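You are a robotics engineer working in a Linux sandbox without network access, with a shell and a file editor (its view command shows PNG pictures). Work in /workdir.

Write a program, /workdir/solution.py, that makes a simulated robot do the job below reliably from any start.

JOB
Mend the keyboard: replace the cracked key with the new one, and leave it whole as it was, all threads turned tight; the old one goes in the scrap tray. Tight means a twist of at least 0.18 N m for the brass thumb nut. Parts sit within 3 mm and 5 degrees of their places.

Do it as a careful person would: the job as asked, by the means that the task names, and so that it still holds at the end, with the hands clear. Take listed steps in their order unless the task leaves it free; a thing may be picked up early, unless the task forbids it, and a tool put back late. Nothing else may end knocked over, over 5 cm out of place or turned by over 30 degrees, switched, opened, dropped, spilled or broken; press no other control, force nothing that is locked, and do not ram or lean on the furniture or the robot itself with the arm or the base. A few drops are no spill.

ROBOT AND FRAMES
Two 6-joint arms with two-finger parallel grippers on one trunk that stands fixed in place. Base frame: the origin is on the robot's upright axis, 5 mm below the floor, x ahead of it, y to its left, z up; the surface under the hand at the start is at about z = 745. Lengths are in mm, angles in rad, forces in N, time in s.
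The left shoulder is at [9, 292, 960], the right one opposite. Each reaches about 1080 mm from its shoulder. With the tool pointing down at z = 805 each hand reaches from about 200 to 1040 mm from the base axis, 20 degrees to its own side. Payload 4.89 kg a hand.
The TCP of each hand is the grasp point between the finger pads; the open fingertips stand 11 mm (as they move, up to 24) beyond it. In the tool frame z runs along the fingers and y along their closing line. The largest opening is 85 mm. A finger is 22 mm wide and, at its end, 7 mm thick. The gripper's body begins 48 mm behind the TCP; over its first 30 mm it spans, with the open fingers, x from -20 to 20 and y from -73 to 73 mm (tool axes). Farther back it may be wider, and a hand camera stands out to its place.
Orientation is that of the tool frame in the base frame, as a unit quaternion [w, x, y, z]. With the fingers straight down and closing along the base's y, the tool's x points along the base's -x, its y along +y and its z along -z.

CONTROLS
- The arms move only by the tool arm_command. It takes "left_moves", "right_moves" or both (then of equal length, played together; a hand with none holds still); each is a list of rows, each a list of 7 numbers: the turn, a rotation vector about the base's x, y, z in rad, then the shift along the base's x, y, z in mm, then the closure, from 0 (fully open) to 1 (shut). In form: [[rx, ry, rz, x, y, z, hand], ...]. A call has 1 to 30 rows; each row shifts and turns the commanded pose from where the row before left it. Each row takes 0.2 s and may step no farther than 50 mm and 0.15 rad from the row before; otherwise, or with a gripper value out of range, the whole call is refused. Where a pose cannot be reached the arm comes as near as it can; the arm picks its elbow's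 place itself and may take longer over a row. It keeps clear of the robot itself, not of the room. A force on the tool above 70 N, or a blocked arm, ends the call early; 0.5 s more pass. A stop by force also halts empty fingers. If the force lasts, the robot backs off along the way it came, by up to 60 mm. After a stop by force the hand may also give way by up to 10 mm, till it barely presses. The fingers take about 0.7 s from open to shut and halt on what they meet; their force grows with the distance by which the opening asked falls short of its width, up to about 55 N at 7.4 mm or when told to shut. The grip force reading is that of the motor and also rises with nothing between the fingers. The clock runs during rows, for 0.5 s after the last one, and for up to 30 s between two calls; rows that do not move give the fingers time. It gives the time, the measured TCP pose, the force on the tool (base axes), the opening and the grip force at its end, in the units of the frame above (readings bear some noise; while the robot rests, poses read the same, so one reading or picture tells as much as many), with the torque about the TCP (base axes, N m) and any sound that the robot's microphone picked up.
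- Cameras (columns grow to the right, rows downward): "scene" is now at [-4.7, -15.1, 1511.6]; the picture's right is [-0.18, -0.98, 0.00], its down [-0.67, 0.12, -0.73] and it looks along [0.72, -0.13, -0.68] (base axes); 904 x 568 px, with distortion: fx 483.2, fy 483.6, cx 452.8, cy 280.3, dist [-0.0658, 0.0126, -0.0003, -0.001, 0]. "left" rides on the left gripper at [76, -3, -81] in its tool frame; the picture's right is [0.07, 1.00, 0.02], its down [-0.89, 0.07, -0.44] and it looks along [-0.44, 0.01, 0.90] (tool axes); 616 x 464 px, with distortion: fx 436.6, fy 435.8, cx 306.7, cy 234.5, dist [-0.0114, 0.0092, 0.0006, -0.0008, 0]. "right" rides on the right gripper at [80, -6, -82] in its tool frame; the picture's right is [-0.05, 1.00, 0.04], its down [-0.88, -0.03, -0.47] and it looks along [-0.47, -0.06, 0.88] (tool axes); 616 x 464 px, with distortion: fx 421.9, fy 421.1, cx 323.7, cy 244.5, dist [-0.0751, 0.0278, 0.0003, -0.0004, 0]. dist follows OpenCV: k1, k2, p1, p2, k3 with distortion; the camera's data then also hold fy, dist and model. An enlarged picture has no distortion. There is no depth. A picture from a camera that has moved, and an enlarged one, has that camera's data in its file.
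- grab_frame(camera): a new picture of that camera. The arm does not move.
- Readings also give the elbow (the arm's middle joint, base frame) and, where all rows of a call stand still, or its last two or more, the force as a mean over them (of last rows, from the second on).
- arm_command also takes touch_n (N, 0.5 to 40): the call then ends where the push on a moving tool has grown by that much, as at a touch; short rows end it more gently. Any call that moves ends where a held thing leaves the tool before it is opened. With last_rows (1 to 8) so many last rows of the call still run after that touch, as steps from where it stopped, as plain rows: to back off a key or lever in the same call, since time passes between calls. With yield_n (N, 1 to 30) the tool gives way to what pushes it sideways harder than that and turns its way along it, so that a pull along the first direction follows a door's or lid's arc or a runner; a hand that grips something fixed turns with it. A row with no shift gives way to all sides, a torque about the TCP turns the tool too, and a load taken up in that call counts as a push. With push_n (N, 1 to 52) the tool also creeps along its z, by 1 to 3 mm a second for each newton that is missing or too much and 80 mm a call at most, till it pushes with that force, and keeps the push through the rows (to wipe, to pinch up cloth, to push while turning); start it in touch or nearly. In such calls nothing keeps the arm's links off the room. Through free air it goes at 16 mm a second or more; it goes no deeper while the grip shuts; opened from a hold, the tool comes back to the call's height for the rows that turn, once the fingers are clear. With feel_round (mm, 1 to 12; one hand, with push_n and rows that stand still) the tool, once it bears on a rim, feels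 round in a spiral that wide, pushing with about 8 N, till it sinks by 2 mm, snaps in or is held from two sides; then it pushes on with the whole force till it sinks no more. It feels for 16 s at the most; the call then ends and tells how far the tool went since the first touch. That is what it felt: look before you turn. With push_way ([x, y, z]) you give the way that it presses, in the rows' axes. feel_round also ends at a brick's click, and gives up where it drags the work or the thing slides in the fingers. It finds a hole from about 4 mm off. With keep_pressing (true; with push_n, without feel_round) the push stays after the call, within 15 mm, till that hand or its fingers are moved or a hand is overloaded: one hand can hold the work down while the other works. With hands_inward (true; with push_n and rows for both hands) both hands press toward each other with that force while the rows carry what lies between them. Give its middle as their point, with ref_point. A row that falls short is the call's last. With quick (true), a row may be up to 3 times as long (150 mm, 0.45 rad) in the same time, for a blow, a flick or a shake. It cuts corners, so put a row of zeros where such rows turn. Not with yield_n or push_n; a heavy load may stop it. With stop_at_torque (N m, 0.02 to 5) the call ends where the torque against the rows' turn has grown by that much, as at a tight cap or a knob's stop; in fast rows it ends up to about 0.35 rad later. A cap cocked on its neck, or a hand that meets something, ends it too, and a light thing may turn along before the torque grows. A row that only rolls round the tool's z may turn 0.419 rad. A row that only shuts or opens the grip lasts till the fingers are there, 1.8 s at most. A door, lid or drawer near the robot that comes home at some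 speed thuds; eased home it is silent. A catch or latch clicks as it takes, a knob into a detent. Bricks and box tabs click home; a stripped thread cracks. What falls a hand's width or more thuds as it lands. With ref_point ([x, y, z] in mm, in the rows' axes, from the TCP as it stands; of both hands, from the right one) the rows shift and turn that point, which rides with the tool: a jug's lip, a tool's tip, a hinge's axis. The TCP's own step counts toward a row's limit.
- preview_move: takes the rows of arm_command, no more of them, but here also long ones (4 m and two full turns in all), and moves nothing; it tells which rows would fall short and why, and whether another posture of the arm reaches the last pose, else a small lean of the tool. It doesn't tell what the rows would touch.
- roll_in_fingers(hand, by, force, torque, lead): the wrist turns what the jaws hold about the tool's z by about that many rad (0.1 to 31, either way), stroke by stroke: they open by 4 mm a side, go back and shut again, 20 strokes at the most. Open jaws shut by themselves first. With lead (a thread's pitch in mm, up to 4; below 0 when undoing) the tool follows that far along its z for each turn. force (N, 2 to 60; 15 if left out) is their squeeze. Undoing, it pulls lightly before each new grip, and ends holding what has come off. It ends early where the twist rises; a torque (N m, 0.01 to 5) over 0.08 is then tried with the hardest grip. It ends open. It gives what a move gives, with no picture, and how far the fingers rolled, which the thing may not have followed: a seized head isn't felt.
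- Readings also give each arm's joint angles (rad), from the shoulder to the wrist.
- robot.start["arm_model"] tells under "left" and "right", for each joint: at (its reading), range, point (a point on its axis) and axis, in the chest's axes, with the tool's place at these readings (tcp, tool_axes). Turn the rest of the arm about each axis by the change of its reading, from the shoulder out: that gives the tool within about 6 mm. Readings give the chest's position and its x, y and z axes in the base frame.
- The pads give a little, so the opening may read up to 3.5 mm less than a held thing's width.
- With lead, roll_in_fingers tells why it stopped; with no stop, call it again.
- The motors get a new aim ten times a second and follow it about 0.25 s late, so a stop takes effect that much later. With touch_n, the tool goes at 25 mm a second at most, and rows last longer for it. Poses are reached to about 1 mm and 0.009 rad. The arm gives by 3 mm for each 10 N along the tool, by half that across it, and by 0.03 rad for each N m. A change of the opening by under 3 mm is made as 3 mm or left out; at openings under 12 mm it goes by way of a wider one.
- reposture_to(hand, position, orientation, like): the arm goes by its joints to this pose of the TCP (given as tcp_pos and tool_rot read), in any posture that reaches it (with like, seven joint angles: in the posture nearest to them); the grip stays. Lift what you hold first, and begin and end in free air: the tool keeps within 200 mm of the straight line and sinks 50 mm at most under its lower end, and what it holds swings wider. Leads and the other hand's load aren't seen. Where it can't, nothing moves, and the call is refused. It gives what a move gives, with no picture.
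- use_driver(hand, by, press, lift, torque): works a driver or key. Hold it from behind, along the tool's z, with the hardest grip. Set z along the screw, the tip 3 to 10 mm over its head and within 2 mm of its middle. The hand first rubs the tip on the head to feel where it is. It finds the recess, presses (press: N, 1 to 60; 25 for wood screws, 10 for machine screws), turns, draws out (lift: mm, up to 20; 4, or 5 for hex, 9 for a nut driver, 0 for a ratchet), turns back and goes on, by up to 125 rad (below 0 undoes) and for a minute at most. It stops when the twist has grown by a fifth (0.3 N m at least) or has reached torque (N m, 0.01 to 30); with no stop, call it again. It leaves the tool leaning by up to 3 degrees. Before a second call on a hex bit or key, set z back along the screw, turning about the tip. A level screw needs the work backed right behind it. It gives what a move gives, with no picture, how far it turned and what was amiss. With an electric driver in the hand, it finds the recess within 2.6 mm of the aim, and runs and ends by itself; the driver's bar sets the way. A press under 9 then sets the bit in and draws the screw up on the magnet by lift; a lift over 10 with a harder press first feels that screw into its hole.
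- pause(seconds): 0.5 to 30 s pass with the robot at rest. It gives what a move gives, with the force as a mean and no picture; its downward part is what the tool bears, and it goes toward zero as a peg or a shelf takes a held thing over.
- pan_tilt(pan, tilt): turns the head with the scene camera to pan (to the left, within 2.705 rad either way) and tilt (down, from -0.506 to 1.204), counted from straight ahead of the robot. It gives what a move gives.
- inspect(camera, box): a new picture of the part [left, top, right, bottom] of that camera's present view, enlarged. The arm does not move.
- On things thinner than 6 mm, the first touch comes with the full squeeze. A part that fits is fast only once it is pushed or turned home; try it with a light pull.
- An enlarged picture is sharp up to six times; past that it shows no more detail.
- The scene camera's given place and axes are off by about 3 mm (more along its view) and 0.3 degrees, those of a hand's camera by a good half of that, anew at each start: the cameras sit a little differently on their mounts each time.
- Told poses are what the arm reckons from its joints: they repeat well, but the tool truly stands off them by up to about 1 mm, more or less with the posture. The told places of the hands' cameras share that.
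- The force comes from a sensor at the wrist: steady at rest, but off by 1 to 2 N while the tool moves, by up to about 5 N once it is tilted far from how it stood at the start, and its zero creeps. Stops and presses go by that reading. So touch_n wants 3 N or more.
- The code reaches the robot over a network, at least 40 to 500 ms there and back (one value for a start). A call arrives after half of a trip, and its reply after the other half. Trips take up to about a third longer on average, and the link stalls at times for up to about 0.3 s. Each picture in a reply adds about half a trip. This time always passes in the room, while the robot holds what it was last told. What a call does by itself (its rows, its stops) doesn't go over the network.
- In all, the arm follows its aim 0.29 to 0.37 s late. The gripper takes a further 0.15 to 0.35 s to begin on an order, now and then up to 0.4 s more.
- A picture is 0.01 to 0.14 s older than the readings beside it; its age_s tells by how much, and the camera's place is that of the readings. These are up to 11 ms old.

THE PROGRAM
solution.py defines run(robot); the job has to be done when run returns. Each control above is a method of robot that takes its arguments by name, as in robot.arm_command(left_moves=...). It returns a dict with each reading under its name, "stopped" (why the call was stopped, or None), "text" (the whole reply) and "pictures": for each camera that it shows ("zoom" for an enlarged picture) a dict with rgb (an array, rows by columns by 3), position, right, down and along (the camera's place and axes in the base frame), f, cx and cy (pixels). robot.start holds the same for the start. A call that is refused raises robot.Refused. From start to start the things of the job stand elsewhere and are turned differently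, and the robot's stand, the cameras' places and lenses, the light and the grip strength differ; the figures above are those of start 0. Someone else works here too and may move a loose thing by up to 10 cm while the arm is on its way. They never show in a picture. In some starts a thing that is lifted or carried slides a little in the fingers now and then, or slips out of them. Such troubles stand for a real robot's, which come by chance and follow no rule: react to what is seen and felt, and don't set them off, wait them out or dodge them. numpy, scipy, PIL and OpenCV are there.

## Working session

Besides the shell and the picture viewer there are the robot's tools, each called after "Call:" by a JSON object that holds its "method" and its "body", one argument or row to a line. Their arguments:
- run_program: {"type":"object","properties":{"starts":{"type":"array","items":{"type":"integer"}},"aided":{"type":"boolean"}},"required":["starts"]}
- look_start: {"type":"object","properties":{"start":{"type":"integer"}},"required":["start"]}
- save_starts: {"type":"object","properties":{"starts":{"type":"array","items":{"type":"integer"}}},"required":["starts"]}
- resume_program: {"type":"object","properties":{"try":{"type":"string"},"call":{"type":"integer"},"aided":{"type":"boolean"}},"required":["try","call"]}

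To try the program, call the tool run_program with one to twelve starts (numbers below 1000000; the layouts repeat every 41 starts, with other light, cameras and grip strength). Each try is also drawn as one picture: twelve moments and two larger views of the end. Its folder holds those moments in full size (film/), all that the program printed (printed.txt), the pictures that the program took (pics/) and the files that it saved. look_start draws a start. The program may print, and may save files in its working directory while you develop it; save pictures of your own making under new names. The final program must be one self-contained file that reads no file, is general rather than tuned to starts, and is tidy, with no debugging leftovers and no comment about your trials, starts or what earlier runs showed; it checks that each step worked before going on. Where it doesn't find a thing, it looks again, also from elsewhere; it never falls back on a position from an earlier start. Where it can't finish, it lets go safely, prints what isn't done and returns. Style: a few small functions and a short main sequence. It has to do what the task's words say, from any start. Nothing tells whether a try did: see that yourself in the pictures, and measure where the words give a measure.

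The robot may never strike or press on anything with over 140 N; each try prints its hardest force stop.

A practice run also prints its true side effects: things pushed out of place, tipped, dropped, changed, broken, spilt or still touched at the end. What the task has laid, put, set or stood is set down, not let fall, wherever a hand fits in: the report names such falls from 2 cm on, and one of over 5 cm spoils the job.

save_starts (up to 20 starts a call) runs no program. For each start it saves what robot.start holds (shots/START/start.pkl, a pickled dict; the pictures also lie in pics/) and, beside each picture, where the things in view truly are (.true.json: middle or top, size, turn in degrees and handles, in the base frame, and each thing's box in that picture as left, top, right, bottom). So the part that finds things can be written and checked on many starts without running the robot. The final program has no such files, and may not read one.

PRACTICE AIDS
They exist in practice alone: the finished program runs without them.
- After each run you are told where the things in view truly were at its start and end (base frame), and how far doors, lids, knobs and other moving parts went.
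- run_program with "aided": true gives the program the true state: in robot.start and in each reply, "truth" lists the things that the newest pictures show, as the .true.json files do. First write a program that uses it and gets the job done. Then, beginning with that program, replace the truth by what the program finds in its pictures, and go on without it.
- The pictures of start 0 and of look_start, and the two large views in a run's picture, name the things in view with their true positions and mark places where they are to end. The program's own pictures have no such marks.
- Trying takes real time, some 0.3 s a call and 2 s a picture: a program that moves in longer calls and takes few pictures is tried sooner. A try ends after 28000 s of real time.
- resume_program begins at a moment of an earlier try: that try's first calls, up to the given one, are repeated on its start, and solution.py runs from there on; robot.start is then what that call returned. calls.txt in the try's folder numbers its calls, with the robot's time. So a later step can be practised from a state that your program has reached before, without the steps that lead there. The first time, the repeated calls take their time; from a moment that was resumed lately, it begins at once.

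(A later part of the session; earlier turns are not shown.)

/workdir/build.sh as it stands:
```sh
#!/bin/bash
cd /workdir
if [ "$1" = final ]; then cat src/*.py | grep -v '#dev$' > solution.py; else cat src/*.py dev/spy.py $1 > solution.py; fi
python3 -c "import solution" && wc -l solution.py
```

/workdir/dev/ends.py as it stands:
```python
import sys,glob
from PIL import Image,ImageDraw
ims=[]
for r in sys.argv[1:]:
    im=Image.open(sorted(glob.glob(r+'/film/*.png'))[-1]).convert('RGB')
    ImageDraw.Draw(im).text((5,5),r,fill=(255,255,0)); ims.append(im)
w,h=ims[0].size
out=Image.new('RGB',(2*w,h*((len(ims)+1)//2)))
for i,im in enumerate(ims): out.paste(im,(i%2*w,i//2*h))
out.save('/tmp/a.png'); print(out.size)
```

Call:
{"method": "run_program", "body": {
  "starts": [847,888,892,898,900,870],
  "aided": true
}}

```text
start 847: the program ran to its end; ended at 1931 s after 734 calls; force stops 0; side effects: none; picture: runs/062_start847/film.png
truly, at the start (base frame, mm): c piano key middle [834.0, 152.0, 776.0], turned -90.0 degrees; c sharp piano key middle [859.0, 143.0, 776.0], turned -90.0 degrees; new key middle [807.0, -93.0, 757.0], turned -102.0 degrees; d sharp piano key middle [859.0, 115.0, 776.0], turned -90.0 degrees; e piano key middle [834.0, 106.0, 776.0], turned -90.0 degrees; f piano key middle [833.0, 84.0, 776.0], turned -90.0 degrees; f sharp piano key middle [858.0, 75.0, 776.0], turned -90.0 degrees; g piano key middle [833.0, 61.0, 776.0], turned -90.0 degrees; g sharp piano key middle [858.0, 49.0, 776.0], turned -90.0 degrees; a piano key middle [833.0, 38.0, 776.0], turned -90.0 degrees; a sharp piano key middle [858.0, 23.0, 776.0], turned -90.0 degrees; b piano key middle [833.0, 15.0, 776.0], turned -90.0 degrees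; key stop rail middle [907.0, 83.0, 790.0], turned -90.0 degrees; name board middle [816.0, 84.0, 806.0], turned -90.0 degrees; brass thumb nut middle [908.0, 180.0, 803.0], turned -90.0 degrees; brass thumb nut middle [906.0, -14.0, 803.0], turned -90.0 degrees
truly, at the end (base frame, mm): c piano key middle [834.0, 152.0, 776.0], turned -90.0 degrees; c sharp piano key middle [859.0, 143.0, 776.0], turned -90.0 degrees; new key middle [834.0, 129.0, 776.0], turned -90.0 degrees; d sharp piano key middle [859.0, 115.0, 776.0], turned -90.0 degrees; e piano key middle [834.0, 106.0, 776.0], turned -90.0 degrees; f piano key middle [833.0, 84.0, 776.0], turned -90.0 degrees; f sharp piano key middle [858.0, 75.0, 776.0], turned -90.0 degrees; g piano key middle [833.0, 61.0, 776.0], turned -90.0 degrees; g sharp piano key middle [858.0, 49.0, 776.0], turned -90.0 degrees; a piano key middle [833.0, 38.0, 776.0], turned -90.0 degrees; a sharp piano key middle [858.0, 23.0, 776.0], turned -90.0 degrees; b piano key middle [833.0, 15.0, 776.0], turned -90.0 degrees; key stop rail middle [907.0, 82.0, 790.0], turned -91.0 degrees; name board middle [815.0, 82.0, 806.0], turned -90.0 degrees; brass thumb nut middle [908.0, 180.0, 803.0], turned -97.0 degrees; brass thumb nut middle [906.0, -14.0, 803.0], turned 122.0 degrees
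The thumb nut bore a twist of 0.41 N m.
The thumb nut bore a twist of 0.38 N m.
The keyboard is mended.

start 888: the program ran to its end; ended at 2105 s after 755 calls; force stops 0; side effects: none; picture: runs/062_start888/film.png
truly, at the start (base frame, mm): c piano key middle [834.0, 152.0, 776.0], turned -90.0 degrees; c sharp piano key middle [859.0, 143.0, 776.0], turned -90.0 degrees; new key middle [807.0, -93.0, 757.0], turned -102.0 degrees; d sharp piano key middle [859.0, 115.0, 776.0], turned -90.0 degrees; e piano key middle [834.0, 106.0, 776.0], turned -90.0 degrees; f piano key middle [833.0, 84.0, 776.0], turned -90.0 degrees; f sharp piano key middle [858.0, 75.0, 776.0], turned -90.0 degrees; g piano key middle [833.0, 61.0, 776.0], turned -90.0 degrees; g sharp piano key middle [858.0, 49.0, 776.0], turned -90.0 degrees; a piano key middle [833.0, 38.0, 776.0], turned -90.0 degrees; a sharp piano key middle [858.0, 23.0, 776.0], turned -90.0 degrees; b piano key middle [833.0, 15.0, 776.0], turned -90.0 degrees; key stop rail middle [907.0, 83.0, 790.0], turned -90.0 degrees; name board middle [816.0, 84.0, 806.0], turned -90.0 degrees; brass thumb nut middle [908.0, 180.0, 803.0], turned -90.0 degrees; brass thumb nut middle [906.0, -14.0, 803.0], turned -90.0 degrees
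truly, at the end (base frame, mm): c piano key middle [834.0, 152.0, 776.0], turned -90.0 degrees; c sharp piano key middle [859.0, 143.0, 776.0], turned -90.0 degrees; new key middle [833.0, 129.0, 776.0], turned -90.0 degrees; d sharp piano key middle [859.0, 115.0, 776.0], turned -90.0 degrees; e piano key middle [834.0, 106.0, 776.0], turned -90.0 degrees; f piano key middle [833.0, 84.0, 776.0], turned -90.0 degrees; f sharp piano key middle [858.0, 75.0, 776.0], turned -90.0 degrees; g piano key middle [833.0, 61.0, 776.0], turned -90.0 degrees; g sharp piano key middle [858.0, 49.0, 776.0], turned -90.0 degrees; a piano key middle [833.0, 38.0, 776.0], turned -90.0 degrees; a sharp piano key middle [858.0, 23.0, 776.0], turned -90.0 degrees; b piano key middle [833.0, 15.0, 776.0], turned -90.0 degrees; key stop rail middle [906.0, 83.0, 790.0], turned -90.0 degrees; name board middle [815.0, 84.0, 806.0], turned -91.0 degrees; brass thumb nut middle [908.0, 180.0, 803.0], turned -94.0 degrees; brass thumb nut middle [906.0, -14.0, 803.0], turned 112.0 degrees
The thumb nut bore a twist of 0.39 N m.
The thumb nut bore a twist of 0.40 N m.
The keyboard is mended.

start 892: the program ran to its end; ended at 1751 s after 419 calls; force stops 0; side effects: none; picture: runs/062_start892/film.png
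truly, at the start (base frame, mm): c piano key middle [910.0, -72.0, 795.0], turned 96.0 degrees; c sharp piano key middle [882.0, -65.0, 795.0], turned 96.0 degrees; new key middle [828.0, 150.0, 765.0], turned -83.0 degrees; d sharp piano key middle [879.0, -36.0, 795.0], turned 96.0 degrees; e piano key middle [905.0, -23.0, 795.0], turned 96.0 degrees; f piano key middle [903.0, 1.0, 795.0], turned 96.0 degrees; f sharp piano key middle [875.0, 8.0, 795.0], turned 96.0 degrees; g piano key middle [900.0, 26.0, 795.0], turned 96.0 degrees; g sharp piano key middle [872.0, 36.0, 795.0], turned 96.0 degrees; a piano key middle [898.0, 51.0, 795.0], turned 96.0 degrees; a sharp piano key middle [869.0, 64.0, 795.0], turned 96.0 degrees; b piano key middle [895.0, 75.0, 795.0], turned 96.0 degrees; key stop rail middle [823.0, -6.0, 811.0], turned 96.0 degrees; name board middle [922.0, 3.0, 828.0], turned 96.0 degrees; brass thumb nut middle [834.0, -111.0, 824.0], turned 96.0 degrees; brass thumb nut middle [813.0, 98.0, 824.0], turned 96.0 degrees
truly, at the end (base frame, mm): c piano key middle [910.0, -72.0, 795.0], turned 96.0 degrees; c sharp piano key middle [882.0, -65.0, 795.0], turned 96.0 degrees; new key middle [907.0, -48.0, 795.0], turned 96.0 degrees; d sharp piano key middle [879.0, -36.0, 795.0], turned 96.0 degrees; e piano key middle [905.0, -23.0, 795.0], turned 96.0 degrees; f piano key middle [903.0, 1.0, 795.0], turned 96.0 degrees; f sharp piano key middle [875.0, 8.0, 795.0], turned 96.0 degrees; g piano key middle [900.0, 26.0, 795.0], turned 96.0 degrees; g sharp piano key middle [872.0, 36.0, 795.0], turned 96.0 degrees; a piano key middle [898.0, 51.0, 795.0], turned 96.0 degrees; a sharp piano key middle [869.0, 64.0, 795.0], turned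 96.0 degrees; b piano key middle [895.0, 75.0, 795.0], turned 96.0 degrees; key stop rail middle [824.0, -7.0, 811.0], turned 96.0 degrees; name board middle [922.0, 2.0, 828.0], turned 96.0 degrees; brass thumb nut middle [834.0, -111.0, 824.0], turned 139.0 degrees; brass thumb nut middle [813.0, 98.0, 824.0], turned 137.0 degrees
Mishap: the stop rail slipped out of the fingers.
The thumb nut bore a twist of 0.40 N m.
Mishap: the fingers missed the thumb nut.
The thumb nut bore a twist of 0.40 N m.
The keyboard is mended.

start 898: the program ran to its end; ended at 1581 s after 345 calls; force stops 0; side effects: none; picture: runs/062_start898/film.png
truly, at the start (base frame, mm): c piano key middle [938.0, -251.0, 790.0], turned 88.0 degrees; c sharp piano key middle [913.0, -241.0, 790.0], turned 88.0 degrees; new key middle [984.0, -9.0, 767.0], turned 75.0 degrees; d sharp piano key middle [913.0, -212.0, 790.0], turned 88.0 degrees; e piano key middle [940.0, -204.0, 790.0], turned 88.0 degrees; f piano key middle [941.0, -180.0, 790.0], turned 88.0 degrees; f sharp piano key middle [915.0, -170.0, 790.0], turned 88.0 degrees; g piano key middle [941.0, -156.0, 790.0], turned 88.0 degrees; g sharp piano key middle [916.0, -143.0, 790.0], turned 88.0 degrees; a piano key middle [942.0, -132.0, 790.0], turned 88.0 degrees; a sharp piano key middle [917.0, -116.0, 790.0], turned 88.0 degrees; b piano key middle [943.0, -109.0, 790.0], turned 88.0 degrees; key stop rail middle [864.0, -177.0, 805.0], turned 88.0 degrees; name board middle [959.0, -180.0, 821.0], turned 88.0 degrees; brass thumb nut middle [861.0, -278.0, 818.0], turned 88.0 degrees; brass thumb nut middle [868.0, -76.0, 818.0], turned 88.0 degrees
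truly, at the end (base frame, mm): c piano key middle [938.0, -251.0, 790.0], turned 88.0 degrees; c sharp piano key middle [913.0, -241.0, 790.0], turned 88.0 degrees; new key middle [939.0, -227.0, 790.0], turned 88.0 degrees; d sharp piano key middle [914.0, -212.0, 790.0], turned 88.0 degrees; e piano key middle [939.0, -204.0, 790.0], turned 88.0 degrees; f piano key middle [941.0, -180.0, 790.0], turned 88.0 degrees; f sharp piano key middle [915.0, -170.0, 790.0], turned 88.0 degrees; g piano key middle [941.0, -156.0, 790.0], turned 88.0 degrees; g sharp piano key middle [916.0, -143.0, 790.0], turned 88.0 degrees; a piano key middle [942.0, -132.0, 790.0], turned 88.0 degrees; a sharp piano key middle [917.0, -116.0, 790.0], turned 88.0 degrees; b piano key middle [943.0, -109.0, 790.0], turned 88.0 degrees; key stop rail middle [864.0, -178.0, 805.0], turned 88.0 degrees; name board middle [959.0, -181.0, 821.0], turned 88.0 degrees; brass thumb nut middle [861.0, -278.0, 818.0], turned 55.0 degrees; brass thumb nut middle [868.0, -76.0, 818.0], turned 42.0 degrees
Mishap: the new key slipped out of the fingers.
The thumb nut bore a twist of 0.40 N m.
The thumb nut bore a twist of 0.40 N m.
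The keyboard is mended.

start 900: the program ran to its end; ended at 1508 s after 353 calls; force stops 0; side effects: none; picture: runs/062_start900/film.png
truly, at the start (base frame, mm): c piano key middle [867.0, -318.0, 780.0], turned 82.0 degrees; c sharp piano key middle [842.0, -305.0, 780.0], turned 82.0 degrees; new key middle [919.0, -87.0, 743.0], turned -11.0 degrees; d sharp piano key middle [846.0, -276.0, 780.0], turned 82.0 degrees; e piano key middle [874.0, -270.0, 780.0], turned 82.0 degrees; f piano key middle [877.0, -247.0, 780.0], turned 82.0 degrees; f sharp piano key middle [852.0, -234.0, 780.0], turned 82.0 degrees; g piano key middle [881.0, -223.0, 780.0], turned 82.0 degrees; g sharp piano key middle [857.0, -207.0, 780.0], turned 82.0 degrees; a piano key middle [884.0, -199.0, 780.0], turned 82.0 degrees; a sharp piano key middle [861.0, -180.0, 780.0], turned 82.0 degrees; b piano key middle [888.0, -175.0, 780.0], turned 82.0 degrees; key stop rail middle [800.0, -235.0, 795.0], turned 82.0 degrees; name board middle [896.0, -249.0, 812.0], turned 82.0 degrees; brass thumb nut middle [785.0, -337.0, 808.0], turned 82.0 degrees; brass thumb nut middle [815.0, -133.0, 808.0], turned 82.0 degrees
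truly, at the end (base frame, mm): c piano key middle [867.0, -318.0, 780.0], turned 82.0 degrees; c sharp piano key middle [842.0, -305.0, 780.0], turned 82.0 degrees; new key middle [871.0, -294.0, 780.0], turned 81.0 degrees; d sharp piano key middle [846.0, -276.0, 780.0], turned 82.0 degrees; e piano key middle [874.0, -270.0, 780.0], turned 82.0 degrees; f piano key middle [877.0, -247.0, 780.0], turned 82.0 degrees; f sharp piano key middle [852.0, -234.0, 780.0], turned 82.0 degrees; g piano key middle [881.0, -223.0, 780.0], turned 82.0 degrees; g sharp piano key middle [857.0, -207.0, 780.0], turned 82.0 degrees; a piano key middle [884.0, -199.0, 780.0], turned 82.0 degrees; a sharp piano key middle [861.0, -180.0, 780.0], turned 82.0 degrees; b piano key middle [888.0, -175.0, 780.0], turned 82.0 degrees; key stop rail middle [801.0, -236.0, 795.0], turned 82.0 degrees; name board middle [896.0, -249.0, 812.0], turned 81.0 degrees; brass thumb nut middle [785.0, -337.0, 808.0], turned 56.0 degrees; brass thumb nut middle [815.0, -133.0, 808.0], turned -145.0 degrees
The thumb nut bore a twist of 0.38 N m.
The thumb nut bore a twist of 0.39 N m.
The keyboard is mended.

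start 870: the program ran to its end; ended at 1712 s after 395 calls; force stops 0; side effects: none; picture: runs/062_start870/film.png
truly, at the start (base frame, mm): c piano key middle [787.0, -243.0, 788.0], turned 80.0 degrees; c sharp piano key middle [762.0, -228.0, 789.0], turned 80.0 degrees; new key middle [693.0, 49.0, 769.0], turned -101.0 degrees; d sharp piano key middle [767.0, -198.0, 789.0], turned 80.0 degrees; e piano key middle [796.0, -193.0, 788.0], turned 80.0 degrees; f piano key middle [800.0, -168.0, 788.0], turned 80.0 degrees; f sharp piano key middle [775.0, -154.0, 789.0], turned 80.0 degrees; g piano key middle [805.0, -143.0, 788.0], turned 80.0 degrees; g sharp piano key middle [780.0, -126.0, 789.0], turned 80.0 degrees; a piano key middle [809.0, -118.0, 788.0], turned 80.0 degrees; a sharp piano key middle [784.0, -97.0, 789.0], turned 80.0 degrees; b piano key middle [813.0, -93.0, 788.0], turned 80.0 degrees; key stop rail middle [720.0, -154.0, 805.0], turned 80.0 degrees; name board middle [820.0, -171.0, 822.0], turned 80.0 degrees; brass thumb nut middle [701.0, -261.0, 819.0], turned 80.0 degrees; brass thumb nut middle [738.0, -47.0, 819.0], turned 80.0 degrees
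truly, at the end (base frame, mm): c piano key middle [787.0, -243.0, 788.0], turned 80.0 degrees; c sharp piano key middle [762.0, -228.0, 789.0], turned 80.0 degrees; new key middle [792.0, -218.0, 788.0], turned 80.0 degrees; d sharp piano key middle [767.0, -198.0, 789.0], turned 80.0 degrees; e piano key middle [796.0, -193.0, 788.0], turned 80.0 degrees; f piano key middle [800.0, -168.0, 788.0], turned 80.0 degrees; f sharp piano key middle [775.0, -154.0, 789.0], turned 80.0 degrees; g piano key middle [805.0, -143.0, 788.0], turned 80.0 degrees; g sharp piano key middle [780.0, -126.0, 789.0], turned 80.0 degrees; a piano key middle [809.0, -118.0, 788.0], turned 80.0 degrees; a sharp piano key middle [784.0, -97.0, 789.0], turned 80.0 degrees; b piano key middle [813.0, -93.0, 788.0], turned 80.0 degrees; key stop rail middle [721.0, -154.0, 805.0], turned 80.0 degrees; name board middle [820.0, -170.0, 822.0], turned 80.0 degrees; brass thumb nut middle [701.0, -261.0, 819.0], turned 177.0 degrees; brass thumb nut middle [738.0, -47.0, 819.0], turned -121.0 degrees
Mishap: the fingers missed the stop rail.
The thumb nut bore a twist of 0.33 N m.
The thumb nut bore a twist of 0.32 N m.
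The keyboard is mended.
```

```bash
cd /workdir && ./build.sh final && grep -cE '#dev|spy|spotted|truth|pickle|keep\(' solution.py; md5sum solution.py; cp solution.py /tmp/solution_063.py; rm -rf /tmp/src_063; cp -r src /tmp/src_063; sed -n '/def calibrate_hand/,/# -- moving about/p' solution.py
```

```text
1176 solution.py
0
56b55c063fec759aa5500c4e216c6dc1  solution.py
    def calibrate_hand(self, arm, scale_freedom):
        """Measure the keyboard and find how the hand's camera truly sits. Returns the keyboard's pose."""
        arm.camera.error = np.eye(4)
        point, freedom = place(self.at(0, -70, 0)), [9, 9, 9, 0, 0, 0.05, scale_freedom]
        views = self.survey(arm, point, [(-2.4, 360, 0), (0.8, 360, 0)])
        poses = [self.keyboard_in(view) for view in views]
        if not poses:
            raise Trouble("the keyboard is out of reach")
        offset = (place(poses[-1]) - place(poses[0])) / 2
        correction, sight = shift(*offset @ views[0].eye[:3, :3]), place(poses[0]) - place(views[0].eye)
        views += self.survey(arm, point, [(2.4, 170, 0), (0, 230, -0.45), (0, 230, 0.45), (-0.8, 170, 0)])
        for view in views:
            view.eye = view.eye @ correction
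        guesses = [(shift(*offset + k * sight) @ poses[0], (1 + k) * self.scale) for k in {-scale_freedom, 0, scale_freedom}]
        pose, scale, _ = best_fit(views, KEYBOARD, guesses, freedom, (4, 3, 2))
        for _ in range(3):
            pose, scale, quality = fit(views, KEYBOARD, pose, scale, freedom + [1] * 3 + [0.001] * 3, np.geomspace(4, 1, 10))
        arm.camera.error = inv(camera_pose(views[0].picture)) @ views[0].eye
        if quality < 0.35:
            raise Trouble("the keyboard was not recognised")
        if yellowed_key(views, pose, scale) != "D":
            raise Trouble("the cracked key is not the D key")
        self.keyboard, self.scale = pose, scale
        return pose

    def calibrate(self):
        """Measure the keyboard, and make the three cameras agree on it."""
        near, far = self.arms_by_distance(place(self.keyboard))
        measured = self.calibrate_hand(near, 0.025)
        if norm(place(self.calibrate_hand(far, 0)) - place(measured)) > 4:
            raise Trouble("the hands do not agree on the keyboard")
        self.keyboard = measured
        self.rest()
        view = self.scene.look(carry(self.keyboard, KEYBOARD.corners))
        view.eye = shift(*place(self.keyboard) - place(self.keyboard_in(view))) @ view.eye
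        if fit([view], KEYBOARD, self.keyboard, self.scale, [0] * 7 + [1, 1, 1.5] + [0.001] * 3)[2] < 0.3:
            raise Trouble("the cameras do not agree on the keyboard")
        self.scene.error = inv(camera_pose(view.picture)) @ view.eye
        return True

    # -- moving about
```

Call:
{"method": "run_program", "body": {
  "starts": [929,902,905,908,912,917,921,926,931,934,938,941],
  "aided": false
}}

```text
start 929: the program ran to its end; ended at 2006 s after 740 calls; force stops 0; side effects: none; picture: runs/063_start929/film.png
truly, at the start (base frame, mm): c piano key middle [834.0, 152.0, 776.0], turned -90.0 degrees; c sharp piano key middle [859.0, 143.0, 776.0], turned -90.0 degrees; new key middle [807.0, -93.0, 757.0], turned -102.0 degrees; d sharp piano key middle [859.0, 115.0, 776.0], turned -90.0 degrees; e piano key middle [834.0, 106.0, 776.0], turned -90.0 degrees; f piano key middle [833.0, 84.0, 776.0], turned -90.0 degrees; f sharp piano key middle [858.0, 75.0, 776.0], turned -90.0 degrees; g piano key middle [833.0, 61.0, 776.0], turned -90.0 degrees; g sharp piano key middle [858.0, 49.0, 776.0], turned -90.0 degrees; a piano key middle [833.0, 38.0, 776.0], turned -90.0 degrees; a sharp piano key middle [858.0, 23.0, 776.0], turned -90.0 degrees; b piano key middle [833.0, 15.0, 776.0], turned -90.0 degrees; key stop rail middle [907.0, 83.0, 790.0], turned -90.0 degrees; name board middle [816.0, 84.0, 806.0], turned -90.0 degrees; brass thumb nut middle [908.0, 180.0, 803.0], turned -90.0 degrees; brass thumb nut middle [906.0, -14.0, 803.0], turned -90.0 degrees
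truly, at the end (base frame, mm): c piano key middle [834.0, 152.0, 776.0], turned -90.0 degrees; c sharp piano key middle [859.0, 143.0, 776.0], turned -90.0 degrees; new key middle [834.0, 129.0, 776.0], turned -90.0 degrees; d sharp piano key middle [859.0, 115.0, 776.0], turned -90.0 degrees; e piano key middle [834.0, 106.0, 776.0], turned -90.0 degrees; f piano key middle [833.0, 84.0, 776.0], turned -90.0 degrees; f sharp piano key middle [858.0, 75.0, 776.0], turned -90.0 degrees; g piano key middle [833.0, 61.0, 776.0], turned -90.0 degrees; g sharp piano key middle [858.0, 49.0, 776.0], turned -90.0 degrees; a piano key middle [833.0, 38.0, 776.0], turned -90.0 degrees; a sharp piano key middle [858.0, 23.0, 776.0], turned -90.0 degrees; b piano key middle [833.0, 15.0, 776.0], turned -90.0 degrees; key stop rail middle [907.0, 83.0, 790.0], turned -91.0 degrees; name board middle [815.0, 84.0, 806.0], turned -90.0 degrees; brass thumb nut middle [908.0, 180.0, 803.0], turned -99.0 degrees; brass thumb nut middle [906.0, -14.0, 803.0], turned 110.0 degrees
The thumb nut bore a twist of 0.38 N m.
The thumb nut bore a twist of 0.38 N m.
The keyboard is mended.

start 902: the program ran to its end; ended at 1457 s after 278 calls; force stops 0; side effects: none; picture: runs/063_start902/film.png
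truly, at the start (base frame, mm): c piano key middle [821.0, -355.0, 792.0], turned 81.0 degrees; c sharp piano key middle [796.0, -341.0, 792.0], turned 81.0 degrees; new key middle [811.0, -120.0, 760.0], turned 84.0 degrees; d sharp piano key middle [801.0, -312.0, 792.0], turned 81.0 degrees; e piano key middle [828.0, -307.0, 792.0], turned 81.0 degrees; f piano key middle [832.0, -283.0, 792.0], turned 81.0 degrees; f sharp piano key middle [807.0, -270.0, 792.0], turned 81.0 degrees; g piano key middle [836.0, -259.0, 792.0], turned 81.0 degrees; g sharp piano key middle [811.0, -242.0, 792.0], turned 81.0 degrees; a piano key middle [840.0, -234.0, 792.0], turned 81.0 degrees; a sharp piano key middle [816.0, -215.0, 792.0], turned 81.0 degrees; b piano key middle [843.0, -210.0, 792.0], turned 81.0 degrees; key stop rail middle [754.0, -271.0, 807.0], turned 81.0 degrees; name board middle [851.0, -286.0, 824.0], turned 81.0 degrees; brass thumb nut middle [739.0, -373.0, 821.0], turned 81.0 degrees; brass thumb nut middle [770.0, -168.0, 821.0], turned 81.0 degrees
truly, at the end (base frame, mm): c piano key middle [821.0, -355.0, 792.0], turned 81.0 degrees; c sharp piano key middle [796.0, -341.0, 792.0], turned 81.0 degrees; new key middle [824.0, -331.0, 792.0], turned 81.0 degrees; d sharp piano key middle [801.0, -312.0, 792.0], turned 81.0 degrees; e piano key middle [828.0, -307.0, 792.0], turned 81.0 degrees; f piano key middle [832.0, -283.0, 792.0], turned 81.0 degrees; f sharp piano key middle [807.0, -270.0, 792.0], turned 81.0 degrees; g piano key middle [836.0, -259.0, 792.0], turned 81.0 degrees; g sharp piano key middle [811.0, -242.0, 792.0], turned 81.0 degrees; a piano key middle [840.0, -234.0, 792.0], turned 81.0 degrees; a sharp piano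 key middle [816.0, -215.0, 792.0], turned 81.0 degrees; b piano key middle [843.0, -210.0, 792.0], turned 81.0 degrees; key stop rail middle [755.0, -272.0, 807.0], turned 81.0 degrees; name board middle [852.0, -285.0, 824.0], turned 81.0 degrees; brass thumb nut middle [739.0, -373.0, 821.0], turned -107.0 degrees; brass thumb nut middle [770.0, -168.0, 821.0], turned 61.0 degrees
Mishap: the cracked key slipped out of the fingers.
The thumb nut bore a twist of 0.41 N m.
The thumb nut bore a twist of 0.39 N m.
The keyboard is mended.

start 905: the program ran to its end; ended at 1475 s after 354 calls; force stops 0; side effects: none; picture: runs/063_start905/film.png
truly, at the start (base frame, mm): c piano key middle [795.0, -196.0, 790.0], turned 97.0 degrees; c sharp piano key middle [767.0, -189.0, 790.0], turned 97.0 degrees; new key middle [720.0, 69.0, 766.0], turned 109.0 degrees; d sharp piano key middle [763.0, -159.0, 790.0], turned 97.0 degrees; e piano key middle [790.0, -145.0, 790.0], turned 97.0 degrees; f piano key middle [787.0, -120.0, 790.0], turned 97.0 degrees; f sharp piano key middle [758.0, -114.0, 790.0], turned 97.0 degrees; g piano key middle [784.0, -95.0, 790.0], turned 97.0 degrees; g sharp piano key middle [755.0, -86.0, 790.0], turned 97.0 degrees; a piano key middle [781.0, -70.0, 790.0], turned 97.0 degrees; a sharp piano key middle [751.0, -57.0, 790.0], turned 97.0 degrees; b piano key middle [778.0, -45.0, 790.0], turned 97.0 degrees; key stop rail middle [705.0, -129.0, 806.0], turned 97.0 degrees; name board middle [806.0, -118.0, 824.0], turned 97.0 degrees; brass thumb nut middle [718.0, -237.0, 820.0], turned 97.0 degrees; brass thumb nut middle [693.0, -22.0, 820.0], turned 97.0 degrees
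truly, at the end (base frame, mm): c piano key middle [795.0, -196.0, 790.0], turned 97.0 degrees; c sharp piano key middle [767.0, -189.0, 790.0], turned 97.0 degrees; new key middle [792.0, -170.0, 790.0], turned 96.0 degrees; d sharp piano key middle [763.0, -159.0, 790.0], turned 96.0 degrees; e piano key middle [790.0, -145.0, 790.0], turned 97.0 degrees; f piano key middle [787.0, -120.0, 790.0], turned 97.0 degrees; f sharp piano key middle [758.0, -114.0, 790.0], turned 97.0 degrees; g piano key middle [784.0, -95.0, 790.0], turned 97.0 degrees; g sharp piano key middle [755.0, -86.0, 790.0], turned 97.0 degrees; a piano key middle [781.0, -70.0, 790.0], turned 97.0 degrees; a sharp piano key middle [751.0, -57.0, 790.0], turned 97.0 degrees; b piano key middle [778.0, -45.0, 790.0], turned 97.0 degrees; key stop rail middle [706.0, -129.0, 806.0], turned 97.0 degrees; name board middle [806.0, -117.0, 824.0], turned 96.0 degrees; brass thumb nut middle [718.0, -237.0, 820.0], turned 42.0 degrees; brass thumb nut middle [693.0, -22.0, 820.0], turned 26.0 degrees
The thumb nut bore a twist of 0.37 N m.
The thumb nut bore a twist of 0.38 N m.
The keyboard is mended.

start 908: the program ran to its end; ended at 1489 s after 421 calls; force stops 0; side effects: none; picture: runs/063_start908/film.png
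truly, at the start (base frame, mm): c piano key middle [656.0, 99.0, 781.0], turned -92.0 degrees; c sharp piano key middle [680.0, 90.0, 781.0], turned -92.0 degrees; new key middle [602.0, -125.0, 753.0], turned -91.0 degrees; d sharp piano key middle [679.0, 63.0, 781.0], turned -92.0 degrees; e piano key middle [655.0, 55.0, 781.0], turned -92.0 degrees; f piano key middle [654.0, 33.0, 781.0], turned -92.0 degrees; f sharp piano key middle [678.0, 25.0, 781.0], turned -92.0 degrees; g piano key middle [653.0, 11.0, 781.0], turned -92.0 degrees; g sharp piano key middle [677.0, 0.0, 781.0], turned -92.0 degrees; a piano key middle [653.0, -11.0, 781.0], turned -92.0 degrees; a sharp piano key middle [676.0, -25.0, 781.0], turned -92.0 degrees; b piano key middle [652.0, -33.0, 781.0], turned -92.0 degrees; key stop rail middle [725.0, 31.0, 795.0], turned -92.0 degrees; name board middle [637.0, 34.0, 810.0], turned -92.0 degrees; brass thumb nut middle [728.0, 125.0, 807.0], turned -92.0 degrees; brass thumb nut middle [722.0, -62.0, 807.0], turned -92.0 degrees
truly, at the end (base frame, mm): c piano key middle [656.0, 99.0, 781.0], turned -92.0 degrees; c sharp piano key middle [680.0, 90.0, 781.0], turned -92.0 degrees; new key middle [655.0, 77.0, 781.0], turned -92.0 degrees; d sharp piano key middle [679.0, 63.0, 781.0], turned -92.0 degrees; e piano key middle [655.0, 56.0, 781.0], turned -92.0 degrees; f piano key middle [654.0, 33.0, 781.0], turned -92.0 degrees; f sharp piano key middle [678.0, 25.0, 781.0], turned -92.0 degrees; g piano key middle [653.0, 11.0, 781.0], turned -92.0 degrees; g sharp piano key middle [677.0, 0.0, 781.0], turned -92.0 degrees; a piano key middle [653.0, -11.0, 781.0], turned -92.0 degrees; a sharp piano key middle [676.0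, -25.0, 781.0], turned -92.0 degrees; b piano key middle [652.0, -33.0, 781.0], turned -92.0 degrees; key stop rail middle [724.0, 31.0, 795.0], turned -92.0 degrees; name board middle [636.0, 33.0, 810.0], turned -92.0 degrees; brass thumb nut middle [728.0, 125.0, 807.0], turned -94.0 degrees; brass thumb nut middle [722.0, -62.0, 807.0], turned -103.0 degrees
Mishap: the cracked key slipped out of the fingers.
The thumb nut bore a twist of 0.38 N m.
The thumb nut bore a twist of 0.39 N m.
The keyboard is mended.

start 912: the program ran to its end; ended at 1347 s after 314 calls; force stops 0; side effects: none; picture: runs/063_start912/film.png
truly, at the start (base frame, mm): c piano key middle [521.0, 245.0, 784.0], turned -92.0 degrees; c sharp piano key middle [546.0, 235.0, 784.0], turned -92.0 degrees; new key middle [504.0, -47.0, 766.0], turned -94.0 degrees; d sharp piano key middle [545.0, 208.0, 784.0], turned -92.0 degrees; e piano key middle [519.0, 200.0, 784.0], turned -92.0 degrees; f piano key middle [518.0, 177.0, 784.0], turned -92.0 degrees; f sharp piano key middle [543.0, 168.0, 784.0], turned -92.0 degrees; g piano key middle [518.0, 154.0, 784.0], turned -92.0 degrees; g sharp piano key middle [542.0, 142.0, 784.0], turned -92.0 degrees; a piano key middle [517.0, 132.0, 784.0], turned -92.0 degrees; a sharp piano key middle [541.0, 116.0, 784.0], turned -92.0 degrees; b piano key middle [516.0, 109.0, 784.0], turned -92.0 degrees; key stop rail middle [592.0, 174.0, 798.0], turned -92.0 degrees; name board middle [501.0, 178.0, 814.0], turned -92.0 degrees; brass thumb nut middle [595.0, 271.0, 811.0], turned -92.0 degrees; brass thumb nut middle [588.0, 78.0, 811.0], turned -92.0 degrees
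truly, at the end (base frame, mm): c piano key middle [521.0, 245.0, 784.0], turned -92.0 degrees; c sharp piano key middle [546.0, 235.0, 784.0], turned -92.0 degrees; new key middle [520.0, 223.0, 784.0], turned -92.0 degrees; d sharp piano key middle [545.0, 208.0, 784.0], turned -92.0 degrees; e piano key middle [519.0, 200.0, 784.0], turned -92.0 degrees; f piano key middle [518.0, 177.0, 784.0], turned -92.0 degrees; f sharp piano key middle [543.0, 168.0, 784.0], turned -92.0 degrees; g piano key middle [518.0, 154.0, 784.0], turned -92.0 degrees; g sharp piano key middle [542.0, 142.0, 784.0], turned -92.0 degrees; a piano key middle [517.0, 132.0, 784.0], turned -92.0 degrees; a sharp piano key middle [541.0, 116.0, 784.0], turned -92.0 degrees; b piano key middle [516.0, 109.0, 784.0], turned -92.0 degrees; key stop rail middle [591.0, 174.0, 798.0], turned -92.0 degrees; name board middle [500.0, 177.0, 814.0], turned -92.0 degrees; brass thumb nut middle [595.0, 271.0, 811.0], turned -94.0 degrees; brass thumb nut middle [588.0, 78.0, 811.0], turned -105.0 degrees
The thumb nut bore a twist of 0.39 N m.
Mishap: the fingers missed the thumb nut.
The thumb nut bore a twist of 0.40 N m.
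The keyboard is mended.

start 917: the program ran to its end; ended at 1534 s after 278 calls; force stops 0; side effects: none; picture: runs/063_start917/film.png
truly, at the start (base frame, mm): c piano key middle [808.0, -57.0, 782.0], turned 99.0 degrees; c sharp piano key middle [780.0, -51.0, 783.0], turned 99.0 degrees; new key middle [723.0, 195.0, 763.0], turned -79.0 degrees; d sharp piano key middle [775.0, -21.0, 783.0], turned 99.0 degrees; e piano key middle [801.0, -7.0, 782.0], turned 99.0 degrees; f piano key middle [797.0, 17.0, 782.0], turned 99.0 degrees; f sharp piano key middle [769.0, 22.0, 783.0], turned 99.0 degrees; g piano key middle [793.0, 42.0, 782.0], turned 99.0 degrees; g sharp piano key middle [765.0, 50.0, 783.0], turned 99.0 degrees; a piano key middle [790.0, 67.0, 782.0], turned 99.0 degrees; a sharp piano key middle [760.0, 78.0, 783.0], turned 99.0 degrees; b piano key middle [786.0, 91.0, 782.0], turned 99.0 degrees; key stop rail middle [718.0, 5.0, 798.0], turned 99.0 degrees; name board middle [816.0, 20.0, 815.0], turned 99.0 degrees; brass thumb nut middle [733.0, -100.0, 812.0], turned 99.0 degrees; brass thumb nut middle [702.0, 110.0, 812.0], turned 99.0 degrees
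truly, at the end (base frame, mm): c piano key middle [808.0, -57.0, 782.0], turned 99.0 degrees; c sharp piano key middle [780.0, -51.0, 783.0], turned 99.0 degrees; new key middle [804.0, -32.0, 782.0], turned 99.0 degrees; d sharp piano key middle [775.0, -21.0, 783.0], turned 99.0 degrees; e piano key middle [801.0, -7.0, 782.0], turned 99.0 degrees; f piano key middle [797.0, 17.0, 782.0], turned 99.0 degrees; f sharp piano key middle [769.0, 22.0, 783.0], turned 99.0 degrees; g piano key middle [793.0, 42.0, 782.0], turned 99.0 degrees; g sharp piano key middle [765.0, 50.0, 783.0], turned 99.0 degrees; a piano key middle [790.0, 67.0, 782.0], turned 99.0 degrees; a sharp piano key middle [760.0, 78.0, 783.0], turned 99.0 degrees; b piano key middle [786.0, 91.0, 782.0], turned 99.0 degrees; key stop rail middle [718.0, 6.0, 798.0], turned 99.0 degrees; name board middle [817.0, 19.0, 816.0], turned 99.0 degrees; brass thumb nut middle [733.0, -100.0, 812.0], turned 115.0 degrees; brass thumb nut middle [702.0, 110.0, 812.0], turned 122.0 degrees
The thumb nut bore a twist of 0.40 N m.
The thumb nut bore a twist of 0.39 N m.
The keyboard is mended.

start 921: the program ran to its end; ended at 1470 s after 330 calls; force stops 0; side effects: none; picture: runs/063_start921/film.png
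truly, at the start (base frame, mm): c piano key middle [873.0, -188.0, 785.0], turned 92.0 degrees; c sharp piano key middle [847.0, -180.0, 786.0], turned 92.0 degrees; new key middle [738.0, 70.0, 767.0], turned 89.0 degrees; d sharp piano key middle [846.0, -152.0, 786.0], turned 92.0 degrees; e piano key middle [872.0, -141.0, 785.0], turned 92.0 degrees; f piano key middle [871.0, -118.0, 785.0], turned 92.0 degrees; f sharp piano key middle [845.0, -110.0, 786.0], turned 92.0 degrees; g piano key middle [870.0, -94.0, 785.0], turned 92.0 degrees; g sharp piano key middle [844.0, -83.0, 786.0], turned 92.0 degrees; a piano key middle [869.0, -70.0, 785.0], turned 92.0 degrees; a sharp piano key middle [843.0, -56.0, 786.0], turned 92.0 degrees; b piano key middle [869.0, -47.0, 785.0], turned 92.0 degrees; key stop rail middle [795.0, -120.0, 800.0], turned 92.0 degrees; name board middle [889.0, -117.0, 817.0], turned 92.0 degrees; brass thumb nut middle [798.0, -221.0, 813.0], turned 92.0 degrees; brass thumb nut middle [791.0, -20.0, 813.0], turned 92.0 degrees
truly, at the end (base frame, mm): c piano key middle [874.0, -189.0, 785.0], turned 92.0 degrees; c sharp piano key middle [847.0, -180.0, 786.0], turned 92.0 degrees; new key middle [873.0, -165.0, 785.0], turned 92.0 degrees; d sharp piano key middle [846.0, -152.0, 786.0], turned 92.0 degrees; e piano key middle [872.0, -141.0, 785.0], turned 92.0 degrees; f piano key middle [871.0, -118.0, 785.0], turned 92.0 degrees; f sharp piano key middle [845.0, -110.0, 786.0], turned 92.0 degrees; g piano key middle [870.0, -94.0, 785.0], turned 92.0 degrees; g sharp piano key middle [844.0, -83.0, 786.0], turned 92.0 degrees; a piano key middle [869.0, -70.0, 785.0], turned 92.0 degrees; a sharp piano key middle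 [843.0, -56.0, 786.0], turned 92.0 degrees; b piano key middle [869.0, -47.0, 785.0], turned 92.0 degrees; key stop rail middle [796.0, -119.0, 800.0], turned 92.0 degrees; name board middle [890.0, -117.0, 817.0], turned 92.0 degrees; brass thumb nut middle [798.0, -221.0, 813.0], turned -75.0 degrees; brass thumb nut middle [791.0, -20.0, 813.0], turned -88.0 degrees
The thumb nut bore a twist of 0.39 N m.
The thumb nut bore a twist of 0.40 N m.
The keyboard is mended.

start 926: the program ran to its end; ended at 1471 s after 368 calls; force stops 0; side effects: none; picture: runs/063_start926/film.png
truly, at the start (base frame, mm): c piano key middle [591.0, 240.0, 781.0], turned -100.0 degrees; c sharp piano key middle [616.0, 226.0, 782.0], turned -100.0 degrees; new key middle [567.0, 14.0, 752.0], turned 76.0 degrees; d sharp piano key middle [611.0, 197.0, 782.0], turned -100.0 degrees; e piano key middle [583.0, 192.0, 781.0], turned -100.0 degrees; f piano key middle [579.0, 168.0, 781.0], turned -100.0 degrees; f sharp piano key middle [604.0, 155.0, 782.0], turned -100.0 degrees; g piano key middle [575.0, 144.0, 781.0], turned -100.0 degrees; g sharp piano key middle [600.0, 128.0, 782.0], turned -100.0 degrees; a piano key middle [571.0, 121.0, 781.0], turned -100.0 degrees; a sharp piano key middle [595.0, 101.0, 782.0], turned -100.0 degrees; b piano key middle [567.0, 97.0, 781.0], turned -100.0 degrees; key stop rail middle [656.0, 155.0, 796.0], turned -100.0 degrees; name board middle [561.0, 171.0, 813.0], turned -100.0 degrees; brass thumb nut middle [673.0, 257.0, 810.0], turned -100.0 degrees; brass thumb nut middle [639.0, 54.0, 810.0], turned -100.0 degrees
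truly, at the end (base frame, mm): c piano key middle [591.0, 240.0, 781.0], turned -99.0 degrees; c sharp piano key middle [616.0, 226.0, 782.0], turned -99.0 degrees; new key middle [587.0, 215.0, 781.0], turned -100.0 degrees; d sharp piano key middle [611.0, 196.0, 782.0], turned -100.0 degrees; e piano key middle [583.0, 192.0, 781.0], turned -100.0 degrees; f piano key middle [579.0, 168.0, 781.0], turned -100.0 degrees; f sharp piano key middle [604.0, 155.0, 782.0], turned -100.0 degrees; g piano key middle [575.0, 144.0, 781.0], turned -100.0 degrees; g sharp piano key middle [600.0, 128.0, 782.0], turned -100.0 degrees; a piano key middle [571.0, 121.0, 781.0], turned -100.0 degrees; a sharp piano key middle [595.0, 101.0, 782.0], turned -100.0 degrees; b piano key middle [567.0, 97.0, 781.0], turned -100.0 degrees; key stop rail middle [656.0, 155.0, 796.0], turned -99.0 degrees; name board middle [560.0, 171.0, 813.0], turned -100.0 degrees; brass thumb nut middle [673.0, 257.0, 810.0], turned 176.0 degrees; brass thumb nut middle [639.0, 54.0, 810.0], turned 160.0 degrees
Mishap: the stop rail slipped out of the fingers.
Mishap: the fingers missed the thumb nut.
The thumb nut bore a twist of 0.39 N m.
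The thumb nut bore a twist of 0.40 N m.
The keyboard is mended.

start 931: the program ran to its end; ended at 1643 s after 311 calls; force stops 0; side effects: none; picture: runs/063_start931/film.png
truly, at the start (base frame, mm): c piano key middle [774.0, -156.0, 795.0], turned 92.0 degrees; c sharp piano key middle [747.0, -147.0, 795.0], turned 92.0 degrees; new key middle [776.0, 112.0, 776.0], turned 67.0 degrees; d sharp piano key middle [746.0, -118.0, 795.0], turned 92.0 degrees; e piano key middle [773.0, -107.0, 795.0], turned 92.0 degrees; f piano key middle [772.0, -83.0, 795.0], turned 92.0 degrees; f sharp piano key middle [745.0, -75.0, 795.0], turned 92.0 degrees; g piano key middle [771.0, -59.0, 795.0], turned 92.0 degrees; g sharp piano key middle [744.0, -47.0, 795.0], turned 92.0 degrees; a piano key middle [770.0, -34.0, 795.0], turned 92.0 degrees; a sharp piano key middle [743.0, -20.0, 795.0], turned 92.0 degrees; b piano key middle [770.0, -10.0, 795.0], turned 92.0 degrees; key stop rail middle [693.0, -85.0, 810.0], turned 92.0 degrees; name board middle [791.0, -83.0, 827.0], turned 92.0 degrees; brass thumb nut middle [697.0, -189.0, 824.0], turned 92.0 degrees; brass thumb nut middle [690.0, 18.0, 824.0], turned 92.0 degrees
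truly, at the end (base frame, mm): c piano key middle [774.0, -156.0, 795.0], turned 92.0 degrees; c sharp piano key middle [747.0, -147.0, 795.0], turned 92.0 degrees; new key middle [773.0, -132.0, 795.0], turned 92.0 degrees; d sharp piano key middle [746.0, -118.0, 795.0], turned 92.0 degrees; e piano key middle [773.0, -107.0, 795.0], turned 92.0 degrees; f piano key middle [772.0, -83.0, 795.0], turned 92.0 degrees; f sharp piano key middle [745.0, -75.0, 795.0], turned 92.0 degrees; g piano key middle [771.0, -59.0, 795.0], turned 92.0 degrees; g sharp piano key middle [744.0, -47.0, 795.0], turned 92.0 degrees; a piano key middle [770.0, -34.0, 795.0], turned 92.0 degrees; a sharp piano key middle [743.0, -20.0, 795.0], turned 92.0 degrees; b piano key middle [770.0, -10.0, 795.0], turned 92.0 degrees; key stop rail middle [694.0, -85.0, 810.0], turned 92.0 degrees; name board middle [791.0, -82.0, 827.0], turned 92.0 degrees; brass thumb nut middle [697.0, -189.0, 824.0], turned 115.0 degrees; brass thumb nut middle [690.0, 18.0, 824.0], turned 135.0 degrees
The thumb nut bore a twist of 0.38 N m.
The thumb nut bore a twist of 0.40 N m.
The keyboard is mended.

start 934: the program ran to its end; ended at 1009 s after 225 calls; force stops 0; side effects: none; picture: runs/063_start934/film.png
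truly, at the start (base frame, mm): c piano key middle [840.0, -252.0, 782.0], turned 78.0 degrees; c sharp piano key middle [815.0, -237.0, 782.0], turned 78.0 degrees; new key middle [896.0, 4.0, 762.0], turned -96.0 degrees; d sharp piano key middle [821.0, -208.0, 782.0], turned 78.0 degrees; e piano key middle [850.0, -203.0, 782.0], turned 78.0 degrees; f piano key middle [855.0, -179.0, 782.0], turned 78.0 degrees; f sharp piano key middle [830.0, -165.0, 782.0], turned 78.0 degrees; g piano key middle [860.0, -154.0, 782.0], turned 78.0 degrees; g sharp piano key middle [836.0, -137.0, 782.0], turned 78.0 degrees; a piano key middle [865.0, -130.0, 782.0], turned 78.0 degrees; a sharp piano key middle [841.0, -109.0, 782.0], turned 78.0 degrees; b piano key middle [870.0, -105.0, 782.0], turned 78.0 degrees; key stop rail middle [776.0, -163.0, 797.0], turned 78.0 degrees; name board middle [874.0, -183.0, 815.0], turned 78.0 degrees; brass thumb nut middle [755.0, -267.0, 811.0], turned 78.0 degrees; brass thumb nut middle [797.0, -59.0, 811.0], turned 78.0 degrees
truly, at the end (base frame, mm): c piano key middle [840.0, -252.0, 782.0], turned 78.0 degrees; c sharp piano key middle [815.0, -237.0, 782.0], turned 78.0 degrees; new key middle [723.0, -180.0, 802.0], turned -10.0 degrees; d sharp piano key middle [821.0, -207.0, 782.0], turned 78.0 degrees; e piano key middle [850.0, -203.0, 782.0], turned 78.0 degrees; f piano key middle [855.0, -179.0, 782.0], turned 78.0 degrees; f sharp piano key middle [830.0, -165.0, 782.0], turned 79.0 degrees; g piano key middle [860.0, -154.0, 782.0], turned 78.0 degrees; g sharp piano key middle [836.0, -137.0, 782.0], turned 78.0 degrees; a piano key middle [865.0, -130.0, 782.0], turned 78.0 degrees; a sharp piano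 key middle [841.0, -109.0, 782.0], turned 79.0 degrees; b piano key middle [870.0, -105.0, 782.0], turned 78.0 degrees; key stop rail middle [728.0, -592.0, 740.0], turned 78.0 degrees; name board middle [679.0, -522.0, 758.0], turned 78.0 degrees; brass thumb nut middle [747.0, -353.0, 741.0], turned 78.0 degrees; brass thumb nut middle [796.0, -396.0, 741.0], turned 78.0 degrees
Mishap: the new key slipped out of the fingers.
Mishap: the new key is not where it was.
Mishap: the new key or its place is out of reach.
Mishap: the new key or its place is out of reach.
Mishap: the new key or its place is out of reach.
Mishap: the new key or its place is out of reach.
Mishap: the new key or its place is out of reach.
Mishap: the new key or its place is out of reach.
Mishap: the new key or its place is out of reach.
Mishap: the new key or its place is out of reach.
Mishap: the new key or its place is out of reach.
Stopped: the new key or its place is out of reach. Not done: put on the new key, put on the stop rail, put on the thumb nut, put on the thumb nut, put on the name board

start 938: the program ran to its end; ended at 1548 s after 333 calls; force stops 0; side effects: none; picture: runs/063_start938/film.png
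truly, at the start (base frame, mm): c piano key middle [827.0, -250.0, 781.0], turned 90.0 degrees; c sharp piano key middle [800.0, -240.0, 781.0], turned 90.0 degrees; new key middle [827.0, 37.0, 762.0], turned -104.0 degrees; d sharp piano key middle [800.0, -210.0, 781.0], turned 90.0 degrees; e piano key middle [827.0, -200.0, 781.0], turned 90.0 degrees; f piano key middle [827.0, -175.0, 781.0], turned 90.0 degrees; f sharp piano key middle [800.0, -166.0, 781.0], turned 90.0 degrees; g piano key middle [828.0, -151.0, 781.0], turned 90.0 degrees; g sharp piano key middle [800.0, -138.0, 781.0], turned 90.0 degrees; a piano key middle [828.0, -126.0, 781.0], turned 90.0 degrees; a sharp piano key middle [800.0, -110.0, 781.0], turned 90.0 degrees; b piano key middle [828.0, -101.0, 781.0], turned 90.0 degrees; key stop rail middle [747.0, -175.0, 797.0], turned 90.0 degrees; name board middle [847.0, -176.0, 814.0], turned 90.0 degrees; brass thumb nut middle [747.0, -281.0, 811.0], turned 90.0 degrees; brass thumb nut middle [748.0, -69.0, 811.0], turned 90.0 degrees
truly, at the end (base frame, mm): c piano key middle [827.0, -250.0, 781.0], turned 90.0 degrees; c sharp piano key middle [800.0, -240.0, 781.0], turned 90.0 degrees; new key middle [827.0, -226.0, 781.0], turned 90.0 degrees; d sharp piano key middle [800.0, -210.0, 781.0], turned 90.0 degrees; e piano key middle [827.0, -200.0, 781.0], turned 90.0 degrees; f piano key middle [827.0, -175.0, 781.0], turned 90.0 degrees; f sharp piano key middle [800.0, -166.0, 781.0], turned 90.0 degrees; g piano key middle [828.0, -151.0, 781.0], turned 90.0 degrees; g sharp piano key middle [800.0, -138.0, 781.0], turned 90.0 degrees; a piano key middle [828.0, -126.0, 781.0], turned 90.0 degrees; a sharp piano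 key middle [800.0, -110.0, 781.0], turned 90.0 degrees; b piano key middle [828.0, -101.0, 781.0], turned 90.0 degrees; key stop rail middle [748.0, -175.0, 797.0], turned 90.0 degrees; name board middle [847.0, -176.0, 814.0], turned 90.0 degrees; brass thumb nut middle [747.0, -281.0, 811.0], turned 108.0 degrees; brass thumb nut middle [748.0, -69.0, 811.0], turned 87.0 degrees
The thumb nut bore a twist of 0.39 N m.
The thumb nut bore a twist of 0.37 N m.
The keyboard is mended.

start 941: the program ran to its end; ended at 1788 s after 452 calls; force stops 0; side effects: none; picture: runs/063_start941/film.png
truly, at the start (base frame, mm): c piano key middle [867.0, -318.0, 780.0], turned 82.0 degrees; c sharp piano key middle [842.0, -305.0, 780.0], turned 82.0 degrees; new key middle [919.0, -87.0, 743.0], turned -11.0 degrees; d sharp piano key middle [846.0, -276.0, 780.0], turned 82.0 degrees; e piano key middle [874.0, -270.0, 780.0], turned 82.0 degrees; f piano key middle [878.0, -246.0, 780.0], turned 82.0 degrees; f sharp piano key middle [853.0, -234.0, 780.0], turned 82.0 degrees; g piano key middle [881.0, -222.0, 780.0], turned 82.0 degrees; g sharp piano key middle [857.0, -207.0, 780.0], turned 82.0 degrees; a piano key middle [885.0, -198.0, 780.0], turned 82.0 degrees; a sharp piano key middle [861.0, -179.0, 780.0], turned 82.0 degrees; b piano key middle [888.0, -175.0, 780.0], turned 82.0 degrees; key stop rail middle [800.0, -235.0, 795.0], turned 82.0 degrees; name board middle [896.0, -249.0, 812.0], turned 82.0 degrees; brass thumb nut middle [785.0, -337.0, 808.0], turned 82.0 degrees; brass thumb nut middle [815.0, -133.0, 808.0], turned 82.0 degrees
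truly, at the end (base frame, mm): c piano key middle [867.0, -318.0, 780.0], turned 82.0 degrees; c sharp piano key middle [842.0, -305.0, 780.0], turned 82.0 degrees; new key middle [870.0, -294.0, 780.0], turned 82.0 degrees; d sharp piano key middle [846.0, -276.0, 780.0], turned 82.0 degrees; e piano key middle [874.0, -270.0, 780.0], turned 82.0 degrees; f piano key middle [878.0, -246.0, 780.0], turned 82.0 degrees; f sharp piano key middle [853.0, -234.0, 780.0], turned 82.0 degrees; g piano key middle [881.0, -222.0, 780.0], turned 82.0 degrees; g sharp piano key middle [857.0, -207.0, 780.0], turned 82.0 degrees; a piano key middle [885.0, -198.0, 780.0], turned 82.0 degrees; a sharp piano key middle [861.0, -179.0, 780.0], turned 82.0 degrees; b piano key middle [888.0, -175.0, 780.0], turned 82.0 degrees; key stop rail middle [801.0, -234.0, 795.0], turned 82.0 degrees; name board middle [896.0, -249.0, 812.0], turned 82.0 degrees; brass thumb nut middle [785.0, -337.0, 808.0], turned 53.0 degrees; brass thumb nut middle [815.0, -133.0, 808.0], turned 43.0 degrees
Mishap: the fingers met something over the stop rail.
The thumb nut bore a twist of 0.29 N m.
The thumb nut bore a twist of 0.34 N m.
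The thumb nut bore a twist of 0.32 N m.
The keyboard is mended.
```

```bash
cd /workdir && python3 dev/ends.py runs/063_start* && cp /tmp/a.png /tmp/ends.png; ls runs/063_start934/pics | grep png | tail -14 | tr '\n' ' '; python3 - <<'E'
import cv2,glob,numpy as np
fs=sorted(glob.glob('/workdir/runs/063_start934/pics/*.png'))[-12:]
ims=[cv2.putText(cv2.resize(cv2.imread(f),(460,330)),f.split('/')[-1][:3],(5,22),0,.7,(0,255,0),2) for f in fs]
cv2.imwrite('/tmp/b.png',np.vstack([np.hstack(ims[i:i+4]) for i in (0,4,8)]))
E
```

```text
(1280, 2400)
230_zoom.png 232_zoom.png 234_zoom.png 237_zoom.png 239_zoom.png 241_zoom.png 243_zoom.png 244_zoom.png 247_zoom.png 249_zoom.png 252_zoom.png 255_zoom.png 257_zoom.png 259_zoom.png 
```

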